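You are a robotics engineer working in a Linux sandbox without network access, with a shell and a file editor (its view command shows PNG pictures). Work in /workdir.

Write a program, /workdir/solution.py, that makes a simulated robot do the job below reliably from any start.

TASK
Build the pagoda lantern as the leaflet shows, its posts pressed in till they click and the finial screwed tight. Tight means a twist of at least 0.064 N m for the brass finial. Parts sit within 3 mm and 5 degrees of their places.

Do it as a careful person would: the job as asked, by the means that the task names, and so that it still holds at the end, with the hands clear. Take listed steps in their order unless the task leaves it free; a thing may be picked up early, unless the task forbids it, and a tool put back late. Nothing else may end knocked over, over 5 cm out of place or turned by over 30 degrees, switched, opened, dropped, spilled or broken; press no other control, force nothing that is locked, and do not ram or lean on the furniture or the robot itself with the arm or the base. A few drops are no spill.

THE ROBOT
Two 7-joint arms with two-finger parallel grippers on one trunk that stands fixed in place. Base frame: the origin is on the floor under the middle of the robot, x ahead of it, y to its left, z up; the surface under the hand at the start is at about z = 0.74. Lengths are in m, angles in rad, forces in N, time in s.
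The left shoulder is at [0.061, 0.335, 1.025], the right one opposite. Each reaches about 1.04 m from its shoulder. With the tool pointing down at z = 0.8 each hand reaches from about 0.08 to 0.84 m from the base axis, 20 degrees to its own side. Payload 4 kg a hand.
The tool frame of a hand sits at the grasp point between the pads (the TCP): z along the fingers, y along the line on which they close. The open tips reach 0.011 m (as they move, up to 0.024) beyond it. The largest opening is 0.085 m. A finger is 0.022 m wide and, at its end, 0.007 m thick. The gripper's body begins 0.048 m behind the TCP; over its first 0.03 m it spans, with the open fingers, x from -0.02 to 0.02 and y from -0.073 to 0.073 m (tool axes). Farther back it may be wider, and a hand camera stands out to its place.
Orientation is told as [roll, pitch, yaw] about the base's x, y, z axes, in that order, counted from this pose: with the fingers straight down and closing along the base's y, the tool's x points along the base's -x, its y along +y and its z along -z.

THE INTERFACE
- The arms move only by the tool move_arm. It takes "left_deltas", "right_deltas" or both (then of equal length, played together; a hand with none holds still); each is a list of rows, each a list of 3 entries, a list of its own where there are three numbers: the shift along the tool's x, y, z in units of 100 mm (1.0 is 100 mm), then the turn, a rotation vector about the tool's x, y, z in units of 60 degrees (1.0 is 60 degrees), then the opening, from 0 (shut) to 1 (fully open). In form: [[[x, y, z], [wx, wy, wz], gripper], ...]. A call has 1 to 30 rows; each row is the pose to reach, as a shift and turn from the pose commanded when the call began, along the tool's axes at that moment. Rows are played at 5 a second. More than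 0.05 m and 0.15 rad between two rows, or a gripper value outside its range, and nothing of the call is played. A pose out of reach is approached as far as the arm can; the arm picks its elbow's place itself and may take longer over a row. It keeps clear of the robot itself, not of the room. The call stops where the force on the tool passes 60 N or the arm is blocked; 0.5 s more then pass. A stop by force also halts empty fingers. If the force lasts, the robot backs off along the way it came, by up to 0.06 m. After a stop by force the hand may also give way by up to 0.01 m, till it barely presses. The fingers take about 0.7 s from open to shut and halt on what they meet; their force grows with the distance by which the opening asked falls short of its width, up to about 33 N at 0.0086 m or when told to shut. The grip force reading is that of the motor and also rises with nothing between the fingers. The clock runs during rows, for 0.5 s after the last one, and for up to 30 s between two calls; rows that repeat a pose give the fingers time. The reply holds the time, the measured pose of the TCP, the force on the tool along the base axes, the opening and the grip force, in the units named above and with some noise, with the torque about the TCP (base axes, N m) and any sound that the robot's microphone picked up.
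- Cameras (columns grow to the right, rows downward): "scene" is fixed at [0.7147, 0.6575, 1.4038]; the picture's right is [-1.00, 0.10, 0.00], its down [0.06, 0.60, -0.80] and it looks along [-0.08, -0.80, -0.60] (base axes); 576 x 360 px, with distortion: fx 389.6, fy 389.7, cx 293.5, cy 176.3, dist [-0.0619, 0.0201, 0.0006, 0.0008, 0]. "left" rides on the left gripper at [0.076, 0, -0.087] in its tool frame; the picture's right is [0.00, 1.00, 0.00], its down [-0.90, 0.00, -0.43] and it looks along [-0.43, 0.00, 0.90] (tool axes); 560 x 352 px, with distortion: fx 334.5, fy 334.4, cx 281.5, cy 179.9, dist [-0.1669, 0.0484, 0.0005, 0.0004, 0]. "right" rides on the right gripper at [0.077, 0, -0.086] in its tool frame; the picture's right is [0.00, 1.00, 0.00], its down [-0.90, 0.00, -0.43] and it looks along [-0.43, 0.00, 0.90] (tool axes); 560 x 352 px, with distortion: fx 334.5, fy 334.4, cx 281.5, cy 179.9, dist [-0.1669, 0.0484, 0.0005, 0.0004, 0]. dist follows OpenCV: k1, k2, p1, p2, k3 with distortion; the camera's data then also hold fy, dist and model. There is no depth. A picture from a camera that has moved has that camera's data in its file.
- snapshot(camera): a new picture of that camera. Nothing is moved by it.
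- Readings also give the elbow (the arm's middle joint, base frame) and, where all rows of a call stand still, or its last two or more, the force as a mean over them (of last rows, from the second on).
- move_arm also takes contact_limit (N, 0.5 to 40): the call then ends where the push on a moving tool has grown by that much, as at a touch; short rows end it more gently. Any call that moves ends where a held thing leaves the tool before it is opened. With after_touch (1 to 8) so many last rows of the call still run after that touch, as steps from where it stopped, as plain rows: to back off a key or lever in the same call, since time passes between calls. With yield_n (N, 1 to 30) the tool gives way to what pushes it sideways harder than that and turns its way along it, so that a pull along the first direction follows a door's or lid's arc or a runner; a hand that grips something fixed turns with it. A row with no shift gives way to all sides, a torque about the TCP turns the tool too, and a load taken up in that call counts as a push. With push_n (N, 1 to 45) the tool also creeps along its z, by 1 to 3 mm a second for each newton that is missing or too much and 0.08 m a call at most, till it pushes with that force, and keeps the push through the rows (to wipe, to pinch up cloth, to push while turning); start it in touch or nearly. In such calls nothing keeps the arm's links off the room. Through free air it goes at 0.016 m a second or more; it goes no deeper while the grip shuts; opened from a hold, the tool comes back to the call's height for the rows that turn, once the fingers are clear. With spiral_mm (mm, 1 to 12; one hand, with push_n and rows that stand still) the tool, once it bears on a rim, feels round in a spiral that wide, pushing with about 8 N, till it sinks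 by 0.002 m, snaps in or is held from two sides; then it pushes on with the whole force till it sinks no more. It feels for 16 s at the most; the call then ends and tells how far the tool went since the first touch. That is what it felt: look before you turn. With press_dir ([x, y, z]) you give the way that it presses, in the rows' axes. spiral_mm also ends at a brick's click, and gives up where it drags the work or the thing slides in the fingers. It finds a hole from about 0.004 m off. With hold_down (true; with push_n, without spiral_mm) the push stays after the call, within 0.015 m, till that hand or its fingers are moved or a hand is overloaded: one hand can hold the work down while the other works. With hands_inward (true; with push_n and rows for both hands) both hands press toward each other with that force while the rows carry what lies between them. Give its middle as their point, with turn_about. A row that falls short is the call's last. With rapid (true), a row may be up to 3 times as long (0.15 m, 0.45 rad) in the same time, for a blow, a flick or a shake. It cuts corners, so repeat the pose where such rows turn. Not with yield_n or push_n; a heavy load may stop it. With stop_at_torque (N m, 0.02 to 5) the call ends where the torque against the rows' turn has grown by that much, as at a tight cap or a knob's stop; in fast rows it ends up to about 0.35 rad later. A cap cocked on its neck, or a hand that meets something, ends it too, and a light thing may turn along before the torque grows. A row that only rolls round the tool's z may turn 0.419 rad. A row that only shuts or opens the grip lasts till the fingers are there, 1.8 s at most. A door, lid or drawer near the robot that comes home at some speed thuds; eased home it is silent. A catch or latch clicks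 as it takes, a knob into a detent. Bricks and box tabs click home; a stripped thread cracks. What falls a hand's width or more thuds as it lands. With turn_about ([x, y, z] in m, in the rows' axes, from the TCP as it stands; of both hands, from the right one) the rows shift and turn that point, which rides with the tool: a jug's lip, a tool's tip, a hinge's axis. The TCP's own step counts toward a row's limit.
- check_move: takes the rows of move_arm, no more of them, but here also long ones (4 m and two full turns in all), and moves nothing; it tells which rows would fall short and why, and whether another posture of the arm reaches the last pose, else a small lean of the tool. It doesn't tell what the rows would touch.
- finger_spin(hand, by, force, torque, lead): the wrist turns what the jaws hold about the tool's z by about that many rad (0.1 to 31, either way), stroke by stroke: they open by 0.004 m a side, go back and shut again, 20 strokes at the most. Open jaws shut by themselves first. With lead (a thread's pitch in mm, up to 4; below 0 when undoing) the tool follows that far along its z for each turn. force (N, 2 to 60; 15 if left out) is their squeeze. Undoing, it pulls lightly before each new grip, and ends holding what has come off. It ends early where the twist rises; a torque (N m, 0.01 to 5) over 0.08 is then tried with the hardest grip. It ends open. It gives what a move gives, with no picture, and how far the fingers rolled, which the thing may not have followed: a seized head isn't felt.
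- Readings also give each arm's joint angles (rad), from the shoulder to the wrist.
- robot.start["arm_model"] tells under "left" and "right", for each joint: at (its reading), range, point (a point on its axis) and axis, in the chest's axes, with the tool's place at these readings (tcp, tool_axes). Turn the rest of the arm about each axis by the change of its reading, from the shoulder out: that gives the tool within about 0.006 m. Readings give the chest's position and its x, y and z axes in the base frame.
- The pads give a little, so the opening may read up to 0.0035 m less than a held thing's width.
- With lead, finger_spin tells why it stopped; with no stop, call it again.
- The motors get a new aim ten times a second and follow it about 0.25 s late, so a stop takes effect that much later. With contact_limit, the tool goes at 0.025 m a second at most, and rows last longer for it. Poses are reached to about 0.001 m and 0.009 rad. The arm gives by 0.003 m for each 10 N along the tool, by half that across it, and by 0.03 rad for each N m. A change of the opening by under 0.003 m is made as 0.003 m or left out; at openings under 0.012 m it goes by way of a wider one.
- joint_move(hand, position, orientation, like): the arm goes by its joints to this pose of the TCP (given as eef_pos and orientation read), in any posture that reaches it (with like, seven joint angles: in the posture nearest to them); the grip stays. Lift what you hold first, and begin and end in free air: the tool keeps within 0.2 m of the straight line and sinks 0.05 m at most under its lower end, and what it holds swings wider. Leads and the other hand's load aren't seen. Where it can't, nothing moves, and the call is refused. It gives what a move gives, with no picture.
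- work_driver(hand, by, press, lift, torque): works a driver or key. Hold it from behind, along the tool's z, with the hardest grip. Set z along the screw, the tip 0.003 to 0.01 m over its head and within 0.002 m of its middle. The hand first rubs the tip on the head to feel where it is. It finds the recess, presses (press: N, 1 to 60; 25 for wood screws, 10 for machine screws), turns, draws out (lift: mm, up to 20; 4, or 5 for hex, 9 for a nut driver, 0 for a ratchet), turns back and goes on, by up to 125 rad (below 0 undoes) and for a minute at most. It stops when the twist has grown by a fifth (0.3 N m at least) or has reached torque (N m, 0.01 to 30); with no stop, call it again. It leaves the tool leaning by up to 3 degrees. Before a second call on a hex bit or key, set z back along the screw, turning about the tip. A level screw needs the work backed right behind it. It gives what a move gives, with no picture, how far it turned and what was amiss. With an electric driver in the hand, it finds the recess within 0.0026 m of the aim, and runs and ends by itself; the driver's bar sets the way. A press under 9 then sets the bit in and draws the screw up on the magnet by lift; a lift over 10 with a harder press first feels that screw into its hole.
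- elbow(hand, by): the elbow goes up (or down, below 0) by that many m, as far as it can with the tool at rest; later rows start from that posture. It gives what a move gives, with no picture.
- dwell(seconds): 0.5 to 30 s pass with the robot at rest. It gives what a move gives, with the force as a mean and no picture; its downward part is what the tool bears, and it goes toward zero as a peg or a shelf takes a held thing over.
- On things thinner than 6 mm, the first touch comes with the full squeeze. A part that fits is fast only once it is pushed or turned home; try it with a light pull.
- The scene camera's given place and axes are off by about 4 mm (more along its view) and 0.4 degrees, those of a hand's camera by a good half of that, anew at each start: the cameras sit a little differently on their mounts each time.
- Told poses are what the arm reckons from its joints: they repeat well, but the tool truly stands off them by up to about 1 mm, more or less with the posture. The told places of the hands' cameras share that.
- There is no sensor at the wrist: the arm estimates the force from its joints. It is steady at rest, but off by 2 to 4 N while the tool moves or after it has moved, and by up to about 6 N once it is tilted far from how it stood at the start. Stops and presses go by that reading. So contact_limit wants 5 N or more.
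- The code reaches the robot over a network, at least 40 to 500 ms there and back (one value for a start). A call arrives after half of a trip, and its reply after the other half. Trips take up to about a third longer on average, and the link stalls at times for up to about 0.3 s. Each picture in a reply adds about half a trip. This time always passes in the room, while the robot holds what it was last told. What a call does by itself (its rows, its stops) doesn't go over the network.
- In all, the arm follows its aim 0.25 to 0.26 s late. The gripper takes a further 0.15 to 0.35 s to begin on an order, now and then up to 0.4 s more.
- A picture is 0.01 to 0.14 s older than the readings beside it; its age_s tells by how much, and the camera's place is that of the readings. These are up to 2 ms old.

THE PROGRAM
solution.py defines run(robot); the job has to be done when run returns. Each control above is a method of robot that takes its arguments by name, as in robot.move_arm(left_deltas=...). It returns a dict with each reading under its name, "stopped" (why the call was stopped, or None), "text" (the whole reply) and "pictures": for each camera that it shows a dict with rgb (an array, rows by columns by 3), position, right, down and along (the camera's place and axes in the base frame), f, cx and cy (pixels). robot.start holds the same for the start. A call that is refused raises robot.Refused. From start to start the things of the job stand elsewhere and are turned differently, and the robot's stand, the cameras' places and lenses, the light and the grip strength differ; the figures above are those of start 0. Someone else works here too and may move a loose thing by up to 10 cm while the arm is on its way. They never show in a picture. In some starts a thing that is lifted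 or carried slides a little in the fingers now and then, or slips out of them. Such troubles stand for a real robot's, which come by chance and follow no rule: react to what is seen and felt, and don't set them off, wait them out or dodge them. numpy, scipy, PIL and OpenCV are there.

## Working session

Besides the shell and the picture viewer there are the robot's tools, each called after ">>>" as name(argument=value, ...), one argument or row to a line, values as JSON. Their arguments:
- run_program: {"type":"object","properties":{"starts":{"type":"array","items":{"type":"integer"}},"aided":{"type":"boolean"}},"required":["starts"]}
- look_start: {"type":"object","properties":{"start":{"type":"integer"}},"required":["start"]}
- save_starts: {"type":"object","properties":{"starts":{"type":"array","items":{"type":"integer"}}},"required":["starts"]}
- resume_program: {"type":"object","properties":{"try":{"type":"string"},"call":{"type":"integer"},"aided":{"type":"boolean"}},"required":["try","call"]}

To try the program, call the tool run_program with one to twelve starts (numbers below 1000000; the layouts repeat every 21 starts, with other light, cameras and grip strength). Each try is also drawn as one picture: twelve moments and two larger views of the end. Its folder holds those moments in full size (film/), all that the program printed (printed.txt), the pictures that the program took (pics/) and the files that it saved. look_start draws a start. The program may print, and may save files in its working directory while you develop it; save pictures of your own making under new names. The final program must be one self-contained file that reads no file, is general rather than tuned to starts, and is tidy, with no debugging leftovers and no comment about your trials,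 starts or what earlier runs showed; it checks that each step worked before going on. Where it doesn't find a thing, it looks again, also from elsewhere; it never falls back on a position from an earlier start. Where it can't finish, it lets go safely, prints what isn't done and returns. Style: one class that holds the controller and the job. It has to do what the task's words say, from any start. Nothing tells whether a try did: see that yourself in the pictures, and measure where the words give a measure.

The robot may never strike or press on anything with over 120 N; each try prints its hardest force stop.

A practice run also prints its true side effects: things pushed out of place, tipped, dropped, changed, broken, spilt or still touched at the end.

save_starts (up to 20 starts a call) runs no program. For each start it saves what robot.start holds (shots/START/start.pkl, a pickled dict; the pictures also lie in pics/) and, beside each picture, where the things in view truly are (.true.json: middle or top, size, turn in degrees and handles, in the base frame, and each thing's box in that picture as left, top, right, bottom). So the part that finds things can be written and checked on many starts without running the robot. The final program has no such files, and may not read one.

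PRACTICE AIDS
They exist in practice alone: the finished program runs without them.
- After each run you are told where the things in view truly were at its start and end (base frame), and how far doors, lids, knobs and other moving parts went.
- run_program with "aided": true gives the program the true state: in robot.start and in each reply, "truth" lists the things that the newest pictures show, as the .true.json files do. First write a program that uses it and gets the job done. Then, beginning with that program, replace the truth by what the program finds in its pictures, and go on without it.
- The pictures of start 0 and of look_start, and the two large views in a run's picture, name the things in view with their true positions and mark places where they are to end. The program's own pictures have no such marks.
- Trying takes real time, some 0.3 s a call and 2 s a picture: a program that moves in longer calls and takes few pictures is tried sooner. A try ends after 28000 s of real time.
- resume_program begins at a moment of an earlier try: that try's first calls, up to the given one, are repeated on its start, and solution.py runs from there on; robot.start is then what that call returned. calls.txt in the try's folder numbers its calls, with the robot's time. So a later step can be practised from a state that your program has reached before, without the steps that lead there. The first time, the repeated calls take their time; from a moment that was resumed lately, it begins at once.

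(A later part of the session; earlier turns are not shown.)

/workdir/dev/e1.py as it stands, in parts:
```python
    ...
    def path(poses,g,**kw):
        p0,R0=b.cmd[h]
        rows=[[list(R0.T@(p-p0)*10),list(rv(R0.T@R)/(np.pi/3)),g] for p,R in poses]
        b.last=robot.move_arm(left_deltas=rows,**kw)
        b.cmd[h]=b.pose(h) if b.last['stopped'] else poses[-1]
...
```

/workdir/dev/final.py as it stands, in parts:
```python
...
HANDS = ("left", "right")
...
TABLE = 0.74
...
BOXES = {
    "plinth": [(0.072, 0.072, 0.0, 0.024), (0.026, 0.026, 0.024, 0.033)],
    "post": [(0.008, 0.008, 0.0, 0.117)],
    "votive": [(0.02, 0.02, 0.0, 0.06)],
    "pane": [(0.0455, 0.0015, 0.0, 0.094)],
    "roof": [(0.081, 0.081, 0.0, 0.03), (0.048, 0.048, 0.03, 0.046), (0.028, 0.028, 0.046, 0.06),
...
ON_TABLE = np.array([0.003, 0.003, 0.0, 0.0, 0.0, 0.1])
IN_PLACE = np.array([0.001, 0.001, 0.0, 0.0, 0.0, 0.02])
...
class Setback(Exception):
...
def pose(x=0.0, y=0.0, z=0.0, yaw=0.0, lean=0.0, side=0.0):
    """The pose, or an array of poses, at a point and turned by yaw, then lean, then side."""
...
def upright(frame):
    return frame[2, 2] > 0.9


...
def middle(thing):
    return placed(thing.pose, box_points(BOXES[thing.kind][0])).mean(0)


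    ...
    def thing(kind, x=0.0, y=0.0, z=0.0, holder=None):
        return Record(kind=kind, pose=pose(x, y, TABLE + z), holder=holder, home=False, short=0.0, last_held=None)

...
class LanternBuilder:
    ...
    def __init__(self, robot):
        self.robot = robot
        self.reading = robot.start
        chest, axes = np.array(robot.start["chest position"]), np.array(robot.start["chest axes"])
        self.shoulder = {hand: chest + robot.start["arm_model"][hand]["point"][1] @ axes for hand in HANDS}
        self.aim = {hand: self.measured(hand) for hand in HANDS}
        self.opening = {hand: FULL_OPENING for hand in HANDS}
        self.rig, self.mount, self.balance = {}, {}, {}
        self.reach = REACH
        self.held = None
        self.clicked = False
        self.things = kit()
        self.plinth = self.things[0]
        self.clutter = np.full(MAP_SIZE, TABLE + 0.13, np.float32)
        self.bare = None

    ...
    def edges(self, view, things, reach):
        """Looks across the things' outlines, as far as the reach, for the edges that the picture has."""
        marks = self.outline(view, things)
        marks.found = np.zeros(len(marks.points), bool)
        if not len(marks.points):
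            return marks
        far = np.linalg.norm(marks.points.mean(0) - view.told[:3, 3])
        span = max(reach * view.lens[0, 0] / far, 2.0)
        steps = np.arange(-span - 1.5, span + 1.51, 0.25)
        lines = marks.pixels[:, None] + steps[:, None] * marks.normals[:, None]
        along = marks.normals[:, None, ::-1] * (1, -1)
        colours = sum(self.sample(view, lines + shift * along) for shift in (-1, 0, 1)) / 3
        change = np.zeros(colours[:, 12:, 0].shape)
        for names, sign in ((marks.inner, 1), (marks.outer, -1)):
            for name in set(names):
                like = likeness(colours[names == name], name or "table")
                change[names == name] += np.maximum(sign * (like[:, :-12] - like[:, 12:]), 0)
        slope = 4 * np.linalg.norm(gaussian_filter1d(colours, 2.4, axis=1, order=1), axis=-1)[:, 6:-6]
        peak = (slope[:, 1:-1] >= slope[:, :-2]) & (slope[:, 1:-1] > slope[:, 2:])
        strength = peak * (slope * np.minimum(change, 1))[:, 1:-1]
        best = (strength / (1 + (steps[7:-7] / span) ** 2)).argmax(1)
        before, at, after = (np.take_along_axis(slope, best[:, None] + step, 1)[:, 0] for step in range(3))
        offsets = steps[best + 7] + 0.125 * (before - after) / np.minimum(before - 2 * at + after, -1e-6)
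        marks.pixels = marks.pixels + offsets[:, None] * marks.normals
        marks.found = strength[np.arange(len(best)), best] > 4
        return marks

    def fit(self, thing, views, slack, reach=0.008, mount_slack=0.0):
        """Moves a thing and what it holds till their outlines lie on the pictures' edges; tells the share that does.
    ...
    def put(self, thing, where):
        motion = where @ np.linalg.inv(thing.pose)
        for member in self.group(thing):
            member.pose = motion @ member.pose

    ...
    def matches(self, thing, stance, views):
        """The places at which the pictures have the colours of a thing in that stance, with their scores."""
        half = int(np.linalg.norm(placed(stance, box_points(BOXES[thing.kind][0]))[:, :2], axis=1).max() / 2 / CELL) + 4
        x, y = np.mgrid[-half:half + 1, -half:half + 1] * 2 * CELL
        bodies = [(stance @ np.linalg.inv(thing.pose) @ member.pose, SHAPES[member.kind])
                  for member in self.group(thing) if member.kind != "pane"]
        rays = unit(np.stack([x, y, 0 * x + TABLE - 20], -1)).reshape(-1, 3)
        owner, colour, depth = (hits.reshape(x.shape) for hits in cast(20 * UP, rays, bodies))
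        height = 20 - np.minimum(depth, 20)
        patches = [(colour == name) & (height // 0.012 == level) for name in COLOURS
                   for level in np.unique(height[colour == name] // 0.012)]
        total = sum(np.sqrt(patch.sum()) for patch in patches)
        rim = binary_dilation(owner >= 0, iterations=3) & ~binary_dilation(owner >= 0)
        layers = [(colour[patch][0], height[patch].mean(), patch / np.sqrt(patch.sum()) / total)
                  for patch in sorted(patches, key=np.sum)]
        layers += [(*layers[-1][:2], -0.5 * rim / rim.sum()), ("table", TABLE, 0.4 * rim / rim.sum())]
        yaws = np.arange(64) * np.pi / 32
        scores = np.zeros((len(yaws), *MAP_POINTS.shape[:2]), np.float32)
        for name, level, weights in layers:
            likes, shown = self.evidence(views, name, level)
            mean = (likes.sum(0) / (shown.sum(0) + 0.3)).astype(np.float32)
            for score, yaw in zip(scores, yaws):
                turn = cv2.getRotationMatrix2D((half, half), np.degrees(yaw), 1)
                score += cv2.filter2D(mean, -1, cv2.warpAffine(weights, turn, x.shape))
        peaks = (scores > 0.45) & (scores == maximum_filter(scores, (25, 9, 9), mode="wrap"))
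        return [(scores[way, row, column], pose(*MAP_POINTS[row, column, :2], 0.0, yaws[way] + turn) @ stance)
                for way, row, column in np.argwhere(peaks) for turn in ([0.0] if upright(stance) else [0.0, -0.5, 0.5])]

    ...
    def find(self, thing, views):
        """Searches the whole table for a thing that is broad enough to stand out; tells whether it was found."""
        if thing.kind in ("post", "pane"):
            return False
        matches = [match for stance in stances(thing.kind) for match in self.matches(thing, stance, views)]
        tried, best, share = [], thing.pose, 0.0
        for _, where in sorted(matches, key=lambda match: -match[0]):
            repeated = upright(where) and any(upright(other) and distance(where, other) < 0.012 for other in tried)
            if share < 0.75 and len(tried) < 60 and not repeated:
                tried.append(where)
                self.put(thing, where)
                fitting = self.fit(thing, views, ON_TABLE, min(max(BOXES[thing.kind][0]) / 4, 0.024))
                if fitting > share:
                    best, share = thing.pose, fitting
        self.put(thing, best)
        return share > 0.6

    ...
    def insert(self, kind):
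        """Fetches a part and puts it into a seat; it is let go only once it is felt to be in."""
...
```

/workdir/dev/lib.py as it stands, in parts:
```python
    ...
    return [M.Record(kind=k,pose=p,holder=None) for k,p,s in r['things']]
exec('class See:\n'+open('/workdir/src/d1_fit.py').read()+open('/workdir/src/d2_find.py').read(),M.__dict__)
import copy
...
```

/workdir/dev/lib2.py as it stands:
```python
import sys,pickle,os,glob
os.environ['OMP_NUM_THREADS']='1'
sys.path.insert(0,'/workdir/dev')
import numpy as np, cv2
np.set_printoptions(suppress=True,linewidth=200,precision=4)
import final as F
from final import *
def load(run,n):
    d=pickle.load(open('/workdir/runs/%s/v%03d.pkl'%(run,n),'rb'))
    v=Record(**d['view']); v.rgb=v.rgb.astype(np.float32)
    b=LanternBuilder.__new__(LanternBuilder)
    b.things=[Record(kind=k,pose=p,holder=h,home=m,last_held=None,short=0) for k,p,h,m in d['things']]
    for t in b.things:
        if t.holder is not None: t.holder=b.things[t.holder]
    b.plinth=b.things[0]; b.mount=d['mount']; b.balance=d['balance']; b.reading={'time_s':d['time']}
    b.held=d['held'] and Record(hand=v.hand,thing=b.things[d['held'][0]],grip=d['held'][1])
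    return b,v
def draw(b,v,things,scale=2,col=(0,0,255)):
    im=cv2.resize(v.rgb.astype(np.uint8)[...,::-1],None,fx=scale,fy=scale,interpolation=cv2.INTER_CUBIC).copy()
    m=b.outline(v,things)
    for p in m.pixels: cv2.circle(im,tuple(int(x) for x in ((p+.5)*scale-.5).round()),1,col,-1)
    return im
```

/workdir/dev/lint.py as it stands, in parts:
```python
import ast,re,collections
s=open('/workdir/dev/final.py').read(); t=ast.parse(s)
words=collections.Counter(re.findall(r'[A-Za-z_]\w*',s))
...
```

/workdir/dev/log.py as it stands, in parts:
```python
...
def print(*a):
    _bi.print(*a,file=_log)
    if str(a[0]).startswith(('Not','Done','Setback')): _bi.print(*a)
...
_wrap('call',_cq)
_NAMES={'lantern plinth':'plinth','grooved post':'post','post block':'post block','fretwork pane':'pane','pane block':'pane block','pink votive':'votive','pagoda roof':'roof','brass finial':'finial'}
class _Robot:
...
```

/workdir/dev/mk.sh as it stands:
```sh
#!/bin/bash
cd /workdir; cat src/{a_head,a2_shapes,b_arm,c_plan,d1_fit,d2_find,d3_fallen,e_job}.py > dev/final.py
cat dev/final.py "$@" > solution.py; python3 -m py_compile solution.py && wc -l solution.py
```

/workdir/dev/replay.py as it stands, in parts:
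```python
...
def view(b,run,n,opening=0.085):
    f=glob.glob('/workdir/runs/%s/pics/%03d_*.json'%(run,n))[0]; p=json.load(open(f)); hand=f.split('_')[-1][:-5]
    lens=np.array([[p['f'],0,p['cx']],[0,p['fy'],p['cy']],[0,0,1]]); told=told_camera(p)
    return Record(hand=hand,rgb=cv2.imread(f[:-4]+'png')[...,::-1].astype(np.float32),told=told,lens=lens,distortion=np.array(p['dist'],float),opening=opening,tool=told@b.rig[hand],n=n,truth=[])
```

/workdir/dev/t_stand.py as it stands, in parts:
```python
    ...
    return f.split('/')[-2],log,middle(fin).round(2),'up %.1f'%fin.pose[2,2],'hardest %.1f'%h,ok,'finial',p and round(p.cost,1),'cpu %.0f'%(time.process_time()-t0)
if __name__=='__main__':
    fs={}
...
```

View /workdir/view/a.png

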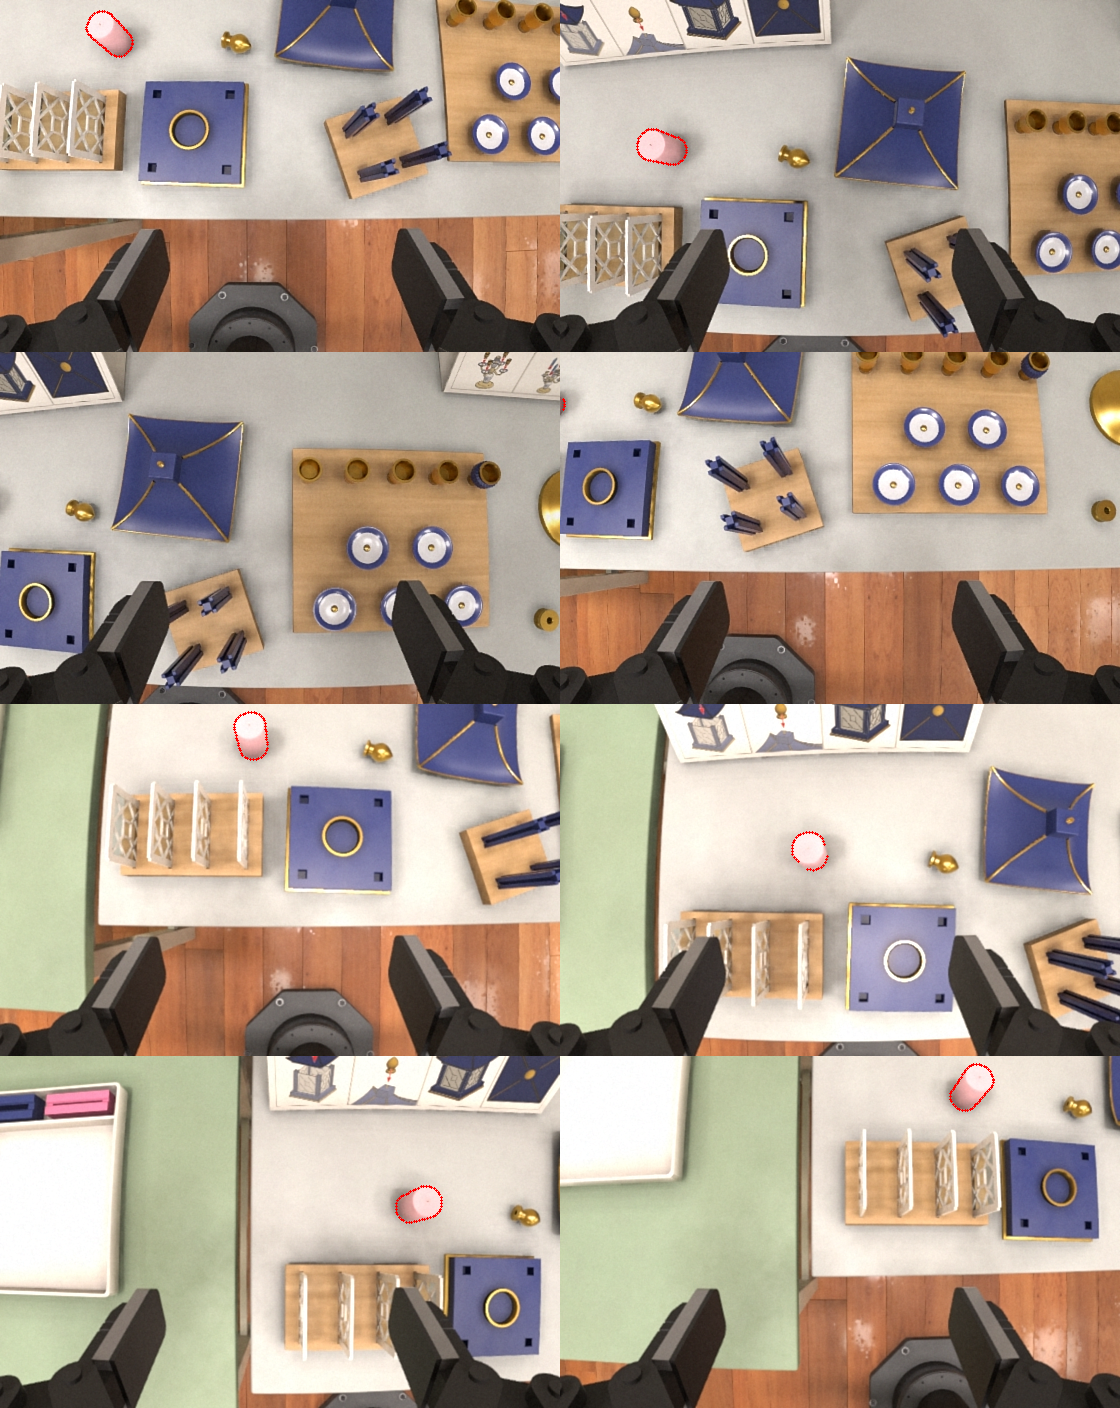

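```bash
cd /workdir; grep -n -A22 "^def likeness" src/a2_shapes.py; grep -n -B1 -A12 "^COLOURS" src/a2_shapes.py; cat > /tmp/t9.py <<'E'
import sys; sys.path.insert(0,'/workdir/dev')
from lib2 import *
seen={}
for f in sorted(glob.glob('/workdir/runs/*/v017.pkl')):
    run=f.split('/')[-2]; st=int(run.split('start')[1])
    if not os.path.exists('/workdir/runs/%s/state016.pk'%run): continue
    try: d=pickle.load(open(f,'rb')); seen[st]=(run,[round(float((160/d['balance'][h]).max())) for h in HANDS])
    except Exception as e: pass
print(len(seen)); a=sorted(seen.values(),key=lambda x:-max(x[1])); print(a[:16]); print(a[-6:])
pickle.dump(a,open('/tmp/expo.pkl','wb'))
E
python3 /tmp/t9.py
```

```text
121:def likeness(colours, name):
122-    """How far colours are that of a material, from 0 to 1; holes and white count against the rest of their row."""
123-    if name in ("hole", "white"):
124-        level = np.log(colours[..., 2 if name == "white" else 1] + 8)
125-        return np.clip(2 * (level - level.mean(-1, keepdims=True)) * (1 if name == "white" else -1) + 0.5, -1, 2)
126-    red, green, blue = np.moveaxis(np.log(colours + 8), -1, 0)
127-    least_red, most_red, least_blue, most_blue = COLOURS[name]
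128-    inside = np.min([red - green - least_red, most_red - red + green,
129-                     blue - green - least_blue, most_blue - blue + green], 0)
130-    return np.clip(0.5 + inside / 0.06, 0, 1)
116-# For each material, the least and the greatest logarithm of red over green, and of blue over green.
117:COLOURS = {"blue": (-0.35, 0.17, 0.08, 1.5), "brass": (0.06, 0.5, -2.0, -0.38), "wood": (0.13, 0.3, -0.42, -0.15),
118-           "pink": (0.09, 0.45, -0.06, 0.15), "table": (-0.06, 0.06, -0.07, 0.07)}
119-
120-
121-def likeness(colours, name):
122-    """How far colours are that of a material, from 0 to 1; holes and white count against the rest of their row."""
123-    if name in ("hole", "white"):
124-        level = np.log(colours[..., 2 if name == "white" else 1] + 8)
125-        return np.clip(2 * (level - level.mean(-1, keepdims=True)) * (1 if name == "white" else -1) + 0.5, -1, 2)
126-    red, green, blue = np.moveaxis(np.log(colours + 8), -1, 0)
127-    least_red, most_red, least_blue, most_blue = COLOURS[name]
128-    inside = np.min([red - green - least_red, most_red - red + green,
129-                     blue - green - least_blue, most_blue - blue + green], 0)
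129
[('031_start86', [242, 197]), ('027_start71', [194, 240]), ('060_start192', [232, 201]), ('027_start77', [223, 154]), ('050_start165', [216, 192]), ('021_start27', [210, 190]), ('031_start96', [202, 210]), ('050_start164', [210, 197]), ('021_start21', [166, 209]), ('035_start136', [186, 209]), ('026_start57', [190, 208]), ('060_start206', [181, 208]), ('060_start207', [184, 207]), ('042_start147', [206, 183]), ('020_start7', [205, 169]), ('030_start70', [197, 205])]
[('024_start42', [162, 172]), ('041_start0', [160, 171]), ('026_start65', [171, 171]), ('031_start91', [171, 167]), ('024_start47', [153, 169]), ('042_start140', [169, 148])]
```

```bash
cd /workdir; cat > dev/t_expo.py <<'E'
"""finding the votive in overexposed overviews"""
import sys,time; sys.path.insert(0,'/workdir/dev')
from lib2 import *
from multiprocessing import Pool
def setup(run,level):
    b,_=load(run,17); V=[load(run,n)[1] for n in range(1,9)]; b.held=None
    st=pickle.load(open('/workdir/runs/%s/state016.pk'%run,'rb'))
    for t,(k,p,h,m) in zip(b.things,st['things']): t.pose=p
    b.shoulder=st['shoulder']
    if level:
        g={h:level/(160/b.balance[h]).max() for h in HANDS}
        for v in V: v.rgb=np.minimum(v.rgb*g[v.hand],255).astype(np.float32)
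        b.balance={h:b.balance[h]/g[h] for h in HANDS}
    return b,V
def one(a):
    run,level,idx=a
    b,V=setup(run,level); t=b.things[idx]; good=t.pose; c=middle(t)
    tr=[x['centre'] for v in V for x in v.truth if x['name']=={4:'pink votive',5:'brass finial'}.get(idx)]
    if tr: c=np.array(tr[0])
    b.put(t,pose(z=TABLE)); t0=time.process_time(); ok=b.find(t,V)
    return run,level,ok,round(float(np.linalg.norm((middle(t)-c)[:2]))*1e3,1),round(time.process_time()-t0,1)
if __name__=='__main__':
    a=pickle.load(open('/tmp/expo.pkl','rb')); runs=[r for r,_ in a]
    idx=int(sys.argv[1]) if sys.argv[1:] else 4
    with Pool(2) as p:
        for level,rs in ((0,runs[:8]+runs[8::6]),(225,runs[4::6]),(245,runs[4::6])):
            R=p.map(one,[(r,level,idx) for r in rs]); print(level,len(R),'found',sum(r[2] and r[3]<4 for r in R),'wrong',[r for r in R if r[2] and r[3]>=4],'missed',[(r[0],r[3]) for r in R if not r[2]],'cpu',np.mean([r[4] for r in R]).round(1),flush=True)
E
time python3 dev/t_expo.py
```

```text
0 29 found 28 wrong [] missed [('060_start192', 11.3)] cpu 4.4
225 21 found 7 wrong [] missed [('050_start165', 11.2), ('026_start57', 9.8), ('034_start119', 843.9), ('023_start36', 3.7), ('022_start3', 11.2), ('021_start26', 12.8), ('027_start68', 14.6), ('026_start66', 10.4), ('037_start128', 10.4), ('020_start1', 10.3), ('060_start194', 8.9), ('050_start162', 3.3), ('024_start44', 11.2), ('034_start112', 976.6)] cpu 5.0
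245 21 found 0 wrong [] missed [('050_start165', 10.5), ('026_start57', 12.6), ('034_start109', 0.6), ('027_start72', 0.2), ('037_start11', 9.7), ('034_start119', 14.0), ('023_start36', 12.7), ('022_start3', 12.3), ('021_start26', 12.7), ('027_start68', 13.5), ('026_start66', 9.1), ('037_start128', 10.5), ('026_start60', 13.8), ('027_start73', 10.9), ('020_start1', 10.5), ('060_start194', 12.5), ('050_start162', 13.0), ('024_start44', 11.2), ('034_start112', 13.9), ('035_start135', 11.4), ('041_start0', 11.7)] cpu 5.4
real	3m19.856s
user	5m44.838s
sys	0m3.395s
```

```bash
cd /workdir; for r in 060_start192 031_start86 027_start71 027_start77 050_start165; do echo $r; grep "fit.*votive\|take votive" runs/$r/log.txt | cut -c1-110; done; echo; grep -h "fit.*votive" runs/0[456]*/log.txt | awk '{print int($6*10)/10}' | sort -n | uniq -c; sed -n 1,60p src/a2_shapes.py
```

```text
060_start192
 202.5   fit v32 votive q 0.72 d [7.5 7.1 0. ] err [0.5 1.1 0. ] tilt 0
 447.6   fit v47 votive q 0.92 d [-0.6  0.3  0. ] err [-0.1  1.3  0. ] tilt 0
 453.7   fit v48 votive q 0.93 d [ 0.4  0.9 -0. ] err [-1.   1.8  0. ] tilt 0
 453.7 take votive left True cost 0.4 [0.75, 0.14, 0.802, -0.406, 0.1, 0.0] op 0.0397 cpu 85
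 458.1   fit v49 votive q 0.97 d [0.4 0.  0.6] err [-0.5  0.6  0.1] tilt 0
 458.1   fit v49 votive q 0.89 d [ 0.2  0.  -0. ] err [-0.7  0.6 -0.5] tilt 0
 467.9   fit v50 votive q 0.96 d [ 0.1  0.  -0. ] err [-0.7  1.1 -0. ] tilt 0
031_start86
  83.0   fit v8 votive q 0.67 d [11.7 18.6  0. ] err [0.7 0.6 0. ] tilt 0
 372.9   fit v33 votive q 0.69 d [-1.2 -0.1 -0. ] err [-0.5  0.5  0. ] tilt 0
 378.2   fit v34 votive q 0.79 d [-1.3  0.3 -0. ] err [-0.7  0.8  0.5] tilt 0
 378.2 take votive left True cost 0.2 [0.741, 0.214, 0.802, 0.172, 0.1, 0.0] op 0.0400 cpu 60
 382.4   fit v35 votive q 0.81 d [ 0.8  0.2 -3.1] err [-0.7  1.3  1.1] tilt 0
 390.1   fit v36 votive q 0.99 d [ 0.2  0.  -0. ] err [-0.8  1.1 -0. ] tilt 0
027_start71
  78.9   fit v8 votive q 0.88 d [ 2.4 -0.6 -0. ] err [1.4 0.4 0. ] tilt 0
 492.6   fit v44 votive q 0.91 d [0.  0.3 0. ] err [1.4 0.7 0. ] tilt 0
 585.9   fit v52 votive q 0.96 d [-0.  -0.7  0. ] err [1.4 0.  0. ] tilt 0
 590.9   fit v53 votive q 0.93 d [0.5 0.2 0. ] err [ 1.9 -0.4  0.7] tilt 0
 590.9 take votive left True cost 2.6 [0.802, 0.12, 0.801, -0.124, 0.4, -0.0] op 0.0399 cpu 90
 594.2   fit v54 votive q 0.82 d [-0.1  0.4 -1.2] err [ 1.2 -0.2 -1.2] tilt 0
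 594.2   fit v54 votive q 0.72 d [-0.1  0.3 -0. ] err [ 1.2 -0.3 -0. ] tilt 0
 604.3   fit v55 votive q 0.98 d [ 0.2 -0.4 -0. ] err [ 0.9 -0.  -0. ] tilt 0
027_start77
  81.4   fit v8 votive q 0.34 d [-1.  11.8 -0. ] err [  4.9   9.2 -10. ] tilt 0
  81.4   fit v8 votive q 0.34 d [11.7  4.2 -0. ] err [  4.9   9.2 -10. ] tilt 0
  81.4   fit v8 votive q 0.31 d [11.2  3.4  0. ] err [  5.3  10.  -10. ] tilt 0
  81.4   fit v8 votive q 0.33 d [-1.3 10.9  0. ] err [  5.4  10.1 -10. ] tilt 0
  81.4   fit v8 votive q 0.82 d [15.2 10.4  0. ] err [-0.8  0.4  0. ] tilt 0
 382.9   fit v40 votive q 0.94 d [-0.7  0.1  0. ] err [-1.5  0.4  0. ] tilt 0
 388.5   fit v41 votive q 0.88 d [ 0.3 -0.4  0. ] err [-1.7  0.5 -0.1] tilt 0
 388.5 take votive left True cost 5.1 [0.842, 0.184, 0.801, -0.246, 0.4, -0.0] op 0.0395 cpu 66
 402.6   fit v42 votive q 0.93 d [ 0.7 -0.   0. ] err [-1.3 -0.   0. ] tilt 0
 407.7   fit v43 votive q 0.64 d [ 0.1 -0.8 -0. ] err [-0.9  0.2  1.6] tilt 0
 407.7 take votive left True cost 1.4 [0.606, -0.057, 0.802, -0.653, 0.1, 0.0] op 0.0399 cpu 66
 411.2   fit v44 votive q 0.96 d [-1.4 -0.6 -1.9] err [-2.1 -0.2 -0.5] tilt 1
 411.2   fit v44 votive q 0.68 d [-0.   0.1 -0. ] err [-0.7  0.5  1.4] tilt 1
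 421.4   fit v45 votive q 0.92 d [-0.9 -0.7 -0. ] err [-1.8 -0.4 -0. ] tilt 0
050_start165
  86.6   fit v8 votive q 0.81 d [0.9 1.1 0. ] err [0.9 0.1 0. ] tilt 0
 323.9   fit v31 votive q 0.89 d [-1.2  0.4  0. ] err [-0.3  0.5  0. ] tilt 0
 329.5   fit v32 votive q 0.90 d [-0.  0.  0.] err [-0.2  0.5 -0.2] tilt 0
 329.5 take votive left True cost 4.2 [0.828, 0.059, 0.801, -0.441, 0.4, 0.0] op 0.0400 cpu 53
 341.4   fit v33 votive q 0.95 d [0.  0.2 0. ] err [0.  0.2 0. ] tilt 0
 347.1   fit v34 votive q 0.92 d [-0.1  0.2 -0. ] err [0.2 0.9 0.4] tilt 0
 347.1 take votive left True cost 0.3 [0.755, 0.204, 0.802, -0.191, 0.1, 0.0] op 0.0400 cpu 54
 352.3   fit v35 votive q 0.90 d [ 0.   0.  -0.1] err [0.3 0.1 0.2] tilt 0
 352.3   fit v35 votive q 0.89 d [ 0.1  0.  -0. ] err [0.3 0.1 0.3] tilt 0
 363.9   fit v36 votive q 0.91 d [ 0.  -0.9  0. ] err [ 0.2  0.4 -0. ] tilt 0

      1 0
      1 0.3
      2 0.5
      5 0.6
     25 0.7
     91 0.8
    177 0.9
      1 1


def solid(colour, points, sharp=True):
    """A convex piece of a thing; its outline is fitted to pictures if it is sharp."""
    hull = ConvexHull(points)
    return Record(colour=colour, points=np.array(points)[hull.vertices], sharp=sharp,
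                  planes=np.unique(hull.equations.round(7), axis=0))


def slab(length, width, bottom, top, x=0.0, y=0.0):
    """The corners of a box that is given in mm."""
    return (box_points((length, width, bottom, top)) + (x, y, 0)) / 1e3


def lathed(*profile, sides=32):
    """Points on a turned shape whose radii and heights are given in mm."""
    angles = np.arange(sides) * 2 * np.pi / sides
    return np.array([(radius * np.cos(a), radius * np.sin(a), z) for radius, z in profile for a in angles]) / 1e3


def rods(radius, *path):
    """Straight pieces of a round rod along a level or sloping path that is given in mm."""
    pieces = []
    for start, end in zip(np.array(path[:-1]), np.array(path[1:])):
        x, y, z = end - start
        frame = pose(*start / 1e3, np.arctan2(y, x), np.arctan2(z, np.hypot(x, y)) - np.pi / 2)
        pieces.append(placed(frame, lathed((radius, 0), (radius, np.linalg.norm(end - start)), sides=12)))
    return pieces


def fourfold(colour, *pieces):
    """Solids that repeat at every quarter turn."""
    return [solid(colour, placed(pose(yaw=turn * np.pi / 2), points)) for points in pieces for turn in range(4)]


# What each thing looks like.
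SHAPES = {
    "plinth": [solid("brass", slab(72, 72, 0, 6)), solid("blue", slab(68, 68, 6, 24)),
               solid("brass", lathed((26, 24), (26, 33))), solid("blue", lathed((21, 32), (21, 33.02)), False),
               *fourfold("hole", slab(5.9, 5.9, 23, 24.02, 50, 50))],
    "post": [solid("blue", slab(4, 4, 11, 117)), solid("blue", slab(5, 5, 0, 11)),
             *fourfold("blue", np.vstack([slab(2.8, 2.8, 12, 111, 5.05, 5.05), slab(1.8, 1.8, 117, 117, 6.05, 6.05)]))],
    "votive": [solid("pink", lathed((20, 0), (20, 57.8), (18.3, 59.5)))],
    "pane": [solid("white", np.vstack([slab(45.5, 1.6, 3.5, 90.5), slab(42, 1.6, 0, 94)]))],
    "roof": [solid("blue", np.vstack([slab(80, 80, 6, 14), slab(48, 48, 24, 24)]), False),
             solid("blue", np.vstack([slab(48, 48, 24, 24), slab(16, 16, 54, 54)]), False),
             solid("blue", slab(16, 16, 54, 80), False), solid("brass", lathed((2.9, 80), (2.9, 88), sides=12)),
             *fourfold("brass", *rods(1.5, (17, 17, 57.5), (32, 32, 41), (48, 48, 29), (64, 64, 24), (78, 78, 27)))],
    "finial": [solid("brass", lathed((11.9, 0), (11.9, 3), (8, 5.6), sides=20)),
               solid("brass", lathed((8, 3), (8, 14), sides=20)),
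               solid("brass", lathed((8.3, 11), (10.5, 14), (12.5, 18), (13.3, 22), (12.7, 26), (10.2, 31), (5.8, 36),
                                     (0.9, 40), sides=24))],
    "post block": [solid("wood", slab(54.9, 54.9, 0, 22)), *fourfold("hole", slab(6, 6, 21, 22.02, 30, 30))],
    "pane block": [solid("wood", slab(54.9, 94.9, 0, 26)),
                   *[solid("hole", slab(46.5, 1.8, 25, 26.02, 0, y)) for y in (-75, -25, 25, 75)]],
}


def hand_shape(opening):
    """The fingers as the hand's own camera sees them, in the tool frame."""
```

```bash
cd /workdir; cat > dev/t_expo2.py <<'E'
import sys,types,time; sys.path.insert(0,'/workdir/dev')
import t_expo as T, lib2
from lib2 import *
from multiprocessing import Pool
src=open('/workdir/dev/final.py').read()
def variant(name):
    s=src
    def rep(a,b):
        nonlocal s
        assert a in s,a; s=s.replace(a,b)
    if 'r' in name: rep('min(max(BOXES[thing.kind][0]) / 4, 0.024)','min(max(BOXES[thing.kind][0]) / 2.5, 0.024)')
    if 'm' in name: rep('        yaws = np.arange(64) * np.pi / 32\n','        if thing.kind=="votive" and upright(stance): layers=[(n,l if n=="table" else TABLE+0.04,w) for n,l,w in layers]\n        yaws = np.arange(64) * np.pi / 32\n')
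    if 'g' in name: rep('                change[names == name] +=','                if name=="pink" and sign>0: like=np.maximum(like,colours[names==name][...,0]>252*self.balance[view.hand][0])\n                change[names == name] +=')
    M=types.ModuleType('M'); exec(s,M.__dict__); return M
def one(a):
    name,run,level=a; lib2.LanternBuilder=VM[name].LanternBuilder
    return T.one((run,level,4))
VM={n:variant(n) for n in sys.argv[1:]}
if __name__=='__main__':
    runs=[r for r,_ in pickle.load(open('/tmp/expo.pkl','rb'))]
    with Pool(2) as p:
      for n in VM:
        for level,rs in ((0,runs[:5]+runs[8::12]),(225,runs[4::10]),(245,runs[4::10])):
            R=p.map(one,[(n,r,level) for r in rs]); print(n,level,len(R),'found',sum(r[2] and r[3]<4 for r in R),'wrong',[r for r in R if r[2] and r[3]>=4],'missed',[r[3] for r in R if not r[2]],'cpu',np.mean([r[4] for r in R]).round(1),flush=True)
E
time python3 dev/t_expo2.py r m g mg
```

```text
r 0 16 found 16 wrong [] missed [] cpu 4.4
r 225 13 found 4 wrong [] missed [11.4, 11.5, 10.2, 10.9, 12.0, 2.3, 996.7, 10.9, 1.5] cpu 6.8
r 245 13 found 0 wrong [] missed [10.0, 10.8, 12.6, 11.9, 11.0, 11.9, 12.2, 11.4, 10.6, 11.4, 11.0, 11.1, 9.7] cpu 7.0
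m 0 16 found 16 wrong [] missed [] cpu 6.0
m 225 13 found 11 wrong [] missed [0.9, 2.1] cpu 6.9
m 245 13 found 9 wrong [] missed [1.4, 2.5, 0.4, 1.3] cpu 6.8
g 0 16 found 15 wrong [] missed [9.8] cpu 5.0
g 225 13 found 5 wrong [] missed [10.8, 10.7, 11.6, 11.6, 10.1, 9.5, 1012.0, 7.0] cpu 7.3
g 245 13 found 0 wrong [] missed [10.7, 12.0, 10.7, 9.5, 4.5, 10.0, 9.9, 12.1, 11.4, 13.0, 8.6, 13.2, 12.0] cpu 7.3
mg 0 16 found 16 wrong [] missed [] cpu 6.3
mg 225 13 found 13 wrong [] missed [] cpu 6.7
Still running in the background as job /tmp/bash_jobs.1000/588c9c3372cf (pid 19475).
```

```bash
sleep 60; cat /tmp/bash_jobs.1000/588c9c3372cf/stdout | tail -3
```

```text
mg 0 16 found 16 wrong [] missed [] cpu 6.3
mg 225 13 found 13 wrong [] missed [] cpu 6.7
mg 245 13 found 12 wrong [] missed [2.3] cpu 6.2
```

```bash
cd /workdir; cp dev/final.py dev/final_060.py; python3 - <<'E'
p='src/d1_fit.py'; s=open(p).read()
a='''                change[names == name] +='''
assert a in s
s=s.replace(a,'''                if name == "pink" and sign > 0:  # in bright light it is washed out to white
                    like = np.maximum(like, colours[names == name][..., 0] > 252 * self.balance[view.hand][0])
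'''+a)
open(p,'w').write(s)
p='src/d2_find.py'; s=open(p).read()
a='''        height = 20 - np.minimum(depth, 20)
'''
assert a in s
s=s.replace(a,a+'''        if thing.kind == "votive":  # its sides keep their colour in bright light, while its top may not
            height = np.minimum(height, TABLE + 0.04)
''')
open(p,'w').write(s)
E
dev/mk.sh; cat > dev/t_votfit.py <<'E'
"""old and new close fits of the votive"""
import sys,re; sys.path.insert(0,'/workdir/dev')
import lib2; from lib2 import *
import final_060 as O
from multiprocessing import Pool
def one(a):
    run,n=a; out=[]
    for M in (O,F):
        lib2.LanternBuilder=M.LanternBuilder; b,v=load(run,n); t=b.things[4]
        q=b.fit(t,[v],IN_PLACE if t.holder or b.held else ON_TABLE,0.003 if t.holder or b.held else 0.008); out.append((q,t.pose[:2,3]))
    return run,n,out[0][0],out[1][0],np.linalg.norm(out[0][1]-out[1][1])*1e3
if __name__=='__main__':
    jobs=set()
    for f in glob.glob('/workdir/runs/0[56]*/log.txt')+['/workdir/runs/031_start86/log.txt','/workdir/runs/027_start77/log.txt']:
        for m in re.finditer(r'fit v(\d+) votive',open(f).read()):
            if int(m[1])>32: jobs.add((f.split('/')[-2],int(m[1])))
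    with Pool(2) as p: R=p.map(one,sorted(jobs))
    q=np.array([r[2:] for r in R]); print(len(R),'mean q',q[:,:2].mean(0),'min',q[:,:2].min(0),'max shift',q[:,2].max())
    for r in R:
        if r[4]>0.25 or r[3]<r[2]-0.04: print(r)
E
python3 dev/t_votfit.py
```

```text
1519 solution.py
124 mean q [0.8753 0.8745] min [0. 0.] max shift 0.1440639393034687
('050_start165', 35, np.float64(0.8877551020408163), np.float64(0.8350515463917526), np.float64(0.014312368904675948))
('050_start166', 48, np.float64(0.9223300970873787), np.float64(0.8640776699029126), np.float64(0.017002831238916688))
```

```bash
cd /workdir; sed -i 's/for level,rs in ((0,runs\[:8\]+runs\[8::6\]),(225,runs\[4::6\]),(245,runs\[4::6\])):/for level,rs in ((0,runs if idx==4 else runs[:4]),(235,runs[4::10])):/' dev/t_expo.py; timeout 560 python3 dev/t_expo.py 4
```

```text
0 129 found 129 wrong [] missed [] cpu 5.8
235 13 found 13 wrong [] missed [] cpu 6.3
```

```bash
cd /workdir; for i in 5 3 2 1; do echo idx $i; timeout 140 python3 dev/t_expo.py $i; done; python3 dev/lint.py | head -3; sed -n 60,135p src/a2_shapes.py
```

```text
idx 5
0 4 found 4 wrong [] missed [] cpu 4.9
235 13 found 13 wrong [] missed [] cpu 3.3
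idx 3
0 4 found 4 wrong [] missed [] cpu 2.7
235 13 found 13 wrong [] missed [] cpu 6.1
idx 2
0 4 found 4 wrong [] missed [] cpu 2.7
235 13 found 13 wrong [] missed [] cpu 3.7
idx 1
0 4 found 4 wrong [] missed [] cpu 5.1
235 13 found 13 wrong [] missed [] cpu 5.3
unused run 1518
unused __init__ 363
unused local free_seats {'self'}
    """The fingers as the hand's own camera sees them, in the tool frame."""
    half, tip = opening * 500, fingertip(opening) * 1e3
    pieces = ([(-0.5, -0.5, 11.5), (8, -0.5, 11.5), (-0.5, 38, 11.5), (14, 38, 11.5), (13, 22, 11.5)],
              [(5, 36, 20), (5, 58, 20), (20, 58, 20), (20, 36, 20)],
              [(14, 36, 14), (14, 60, 14), (30, 40, 14), (62 - half / 2, 66, 14), (62 - half / 2, 85, 14)])
    return [solid("hand", np.array([(a * width, side * (half + out), tip - back) for out, back, width in piece
                                    for a in (-1, 1)]) / 1e3) for piece in pieces for side in (-1, 1)]


def cast(origin, rays, bodies):
    """What each ray meets first among bodies (pose, solids): the body's number, its colour and the distance."""
    owner, colour = np.full(len(rays), -1), np.full(len(rays), "", "U5")
    depth = np.full(len(rays), np.inf)
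    for number, (frame, solids) in enumerate(bodies):
        start, along = (origin - frame[:3, 3]) @ frame[:3, :3], rays @ frame[:3, :3]
        for piece in solids:
            rate = along @ piece.planes[:, :3].T + 1e-12
            reach = -(start @ piece.planes[:, :3].T + piece.planes[:, 3]) / rate
            enter, leave = np.where(rate < 0, reach, 0).max(1), np.where(rate < 0, np.inf, reach).min(1)
            hit = enter < np.minimum(leave, depth)
            owner[hit], colour[hit], depth[hit] = number, piece.colour, enter[hit]
    return owner, colour, depth


def told_camera(picture):
    """The pose of a picture's camera as the robot tells it."""
    frame, axes = pose(*picture["position"]), [picture[axis] for axis in ("right", "down", "along")]
    frame[:3, :3] = Rotation.from_matrix(np.transpose(axes)).as_matrix()
    return frame


def project(view, camera, points):
    """The pixels at which a camera sees points."""
    local = (points - camera[:3, 3]) @ camera[:3, :3]
    x, y = np.moveaxis(np.clip(local[..., :2] / np.maximum(local[..., 2:], 1e-3), -1.5, 1.5), -1, 0)
    k1, k2, p1, p2, k3 = view.distortion
    r = x * x + y * y
    scale = 1 + r * (k1 + r * (k2 + r * k3))
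    bent = x * scale + 2 * p1 * x * y + p2 * (r + 2 * x * x), y * scale + p1 * (r + 2 * y * y) + 2 * p2 * x * y
    return np.stack(bent, -1) * view.lens.diagonal()[:2] + view.lens[:2, 2]


def rays_through(view, camera, pixels):
    """The directions in which a camera sees pixels."""
    flat = cv2.undistortPointsIter(pixels.reshape(-1, 1, 2).astype(float), view.lens, view.distortion, None, None,
                                   (cv2.TERM_CRITERIA_COUNT, 12, 0)).reshape(-1, 2)
    return unit(np.column_stack([flat, np.ones(len(flat))])) @ camera[:3, :3].T


def nudge(numbers):
    """The pose of a small shift and a small rotation vector."""
    result = pose(*numbers[:3])
    result[:3, :3] = Rotation.from_rotvec(numbers[3:]).as_matrix()
    return result


# For each material, the least and the greatest logarithm of red over green, and of blue over green.
COLOURS = {"blue": (-0.35, 0.17, 0.08, 1.5), "brass": (0.06, 0.5, -2.0, -0.38), "wood": (0.13, 0.3, -0.42, -0.15),
           "pink": (0.09, 0.45, -0.06, 0.15), "table": (-0.06, 0.06, -0.07, 0.07)}


def likeness(colours, name):
    """How far colours are that of a material, from 0 to 1; holes and white count against the rest of their row."""
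    if name in ("hole", "white"):
        level = np.log(colours[..., 2 if name == "white" else 1] + 8)
        return np.clip(2 * (level - level.mean(-1, keepdims=True)) * (1 if name == "white" else -1) + 0.5, -1, 2)
    red, green, blue = np.moveaxis(np.log(colours + 8), -1, 0)
    least_red, most_red, least_blue, most_blue = COLOURS[name]
    inside = np.min([red - green - least_red, most_red - red + green,
                     blue - green - least_blue, most_blue - blue + green], 0)
    return np.clip(0.5 + inside / 0.06, 0, 1)
```

```bash
cd /workdir; grep -n "roof\|Setback" runs/060_start196/log.txt | sed -n '/slipped/,$p' | tail -42 | cut -c1-150; rm -rf dev/src_061; cp -r src dev/src_061; dev/mk.sh; cp solution.py dev/solution_061.py; grep -c "open(\|pickle\|truth" solution.py; awk 'length>120' solution.py | wc -l
```

```text
18:Setback: the finial slipped out of the fingers
20: 166.8   fit v26 roof q 0.87 d [0.1 0.1 0. ] err [-0.1 -0.2  0.5] tilt 0
85:Setback: the votive slipped out of the fingers
87: 485.1   fit v56 roof q 0.87 d [-0.1  0.   0. ] err [-0.1 -0.1  0.5] tilt 0
159: 756.1   fit v86 roof q 0.94 d [-0.1 -0.3  0. ] err [-0.2 -0.4  0.5] tilt 0
160: 762.0   fit v87 roof q 0.95 d [ 0.1 -0.4 -0. ] err [-0.1 -0.5 -0.3] tilt 0
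161: 762.0 take roof right True cost 0.5 [0.739, -0.142, 0.826, 0.212, 0.3, 0.0] op 0.0319 cpu 109
163:Setback: the roof slipped out of the fingers
165: 798.9   fit v95 roof q 0.90 d [-0.1  0.1 -0. ] err [ 0.5  0.1 -0.6] tilt 0
166: 798.9 pin_down roof 0.90 up 1.00 [ 0.729 -0.099  0.754] err [ 0.5  0.1 -0.6] tilt 0
167: 831.5   fit v99 roof q 0.85 d [ 0.   0.1 -0. ] err [ 0.5 -0.2 -0.3] tilt 0
168: 831.5 pin_down roof 0.85 up 1.00 [ 0.728 -0.099  0.754] err [ 0.5 -0.2 -0.3] tilt 0
174: 850.7   fit v101 roof q 0.95 d [-0.5 -0.1  0. ] err [ 0.  -0.3 -0.3] tilt 0
175: 856.4   fit v102 roof q 0.91 d [ 0.3 -0.4  0. ] err [ 0.2 -0.8 -0.2] tilt 0
176: 856.4 take roof right True cost 0.6 [0.724, -0.1, 0.825, 0.178, 0.3, 0.0] op 0.0319 cpu 134
178:Setback: the roof slipped out of the fingers
180: 891.9   fit v110 roof q 0.92 d [ 5.2 -2.7  0. ] err [ 0.3  0.  -0.3] tilt 0
186: 912.8   fit v112 roof q 0.03 d [0.3 3.2 0. ] err [-27.4  77.2  -0.3] tilt 0
187:Setback: the roof is no longer where it was
189: 946.5   fit v120 roof q 0.89 d [ 0.  0. -0.] err [ 0.4 -0.7 -0.5] tilt 0
190: 946.5 pin_down roof 0.90 up 1.00 [ 0.761 -0.177  0.754] err [ 0.4 -0.7 -0.5] tilt 0
191: 975.1   fit v124 roof q 0.88 d [-0.   0.1 -0. ] err [ 0.2 -0.7 -0.2] tilt 0
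192: 975.1 pin_down roof 0.88 up 1.00 [ 0.761 -0.177  0.754] err [ 0.2 -0.7 -0.2] tilt 0
198: 996.3   fit v126 roof q 0.94 d [-0.2  0.1  0. ] err [-0.  -0.6 -0.2] tilt 0
199:1002.2   fit v127 roof q 0.94 d [-0.3 -0.5  0. ] err [-0.3 -1.  -1. ] tilt 0
200:1002.2 take roof right True cost 0.5 [0.757, -0.177, 0.826, 0.226, 0.3, -0.0] op 0.0319 cpu 164
201:1007.3   fit v128 roof q 0.94 d [0.6 0.1 1.9] err [0.3 0.  1.8] tilt 0
202:1007.3   fit v128 roof q 0.92 d [-0.  0. -0.] err [-0.3  0.  -0. ] tilt 0
204:1013.8 lower roof short -0.0 [0.672, 0.071, 0.945, 0.084, 0.307, 0.003]
206:1017.3   fit v129 roof q 0.94 d [-0.  0. -0.] err [ 0.4 -0.7 -0.5] tilt 0
213:1042.3   fit v132 roof q 0.97 d [-0. -0. -0.] err [-0.1 -0.2 -0.5] tilt 0
1519 solution.py
0
0
```

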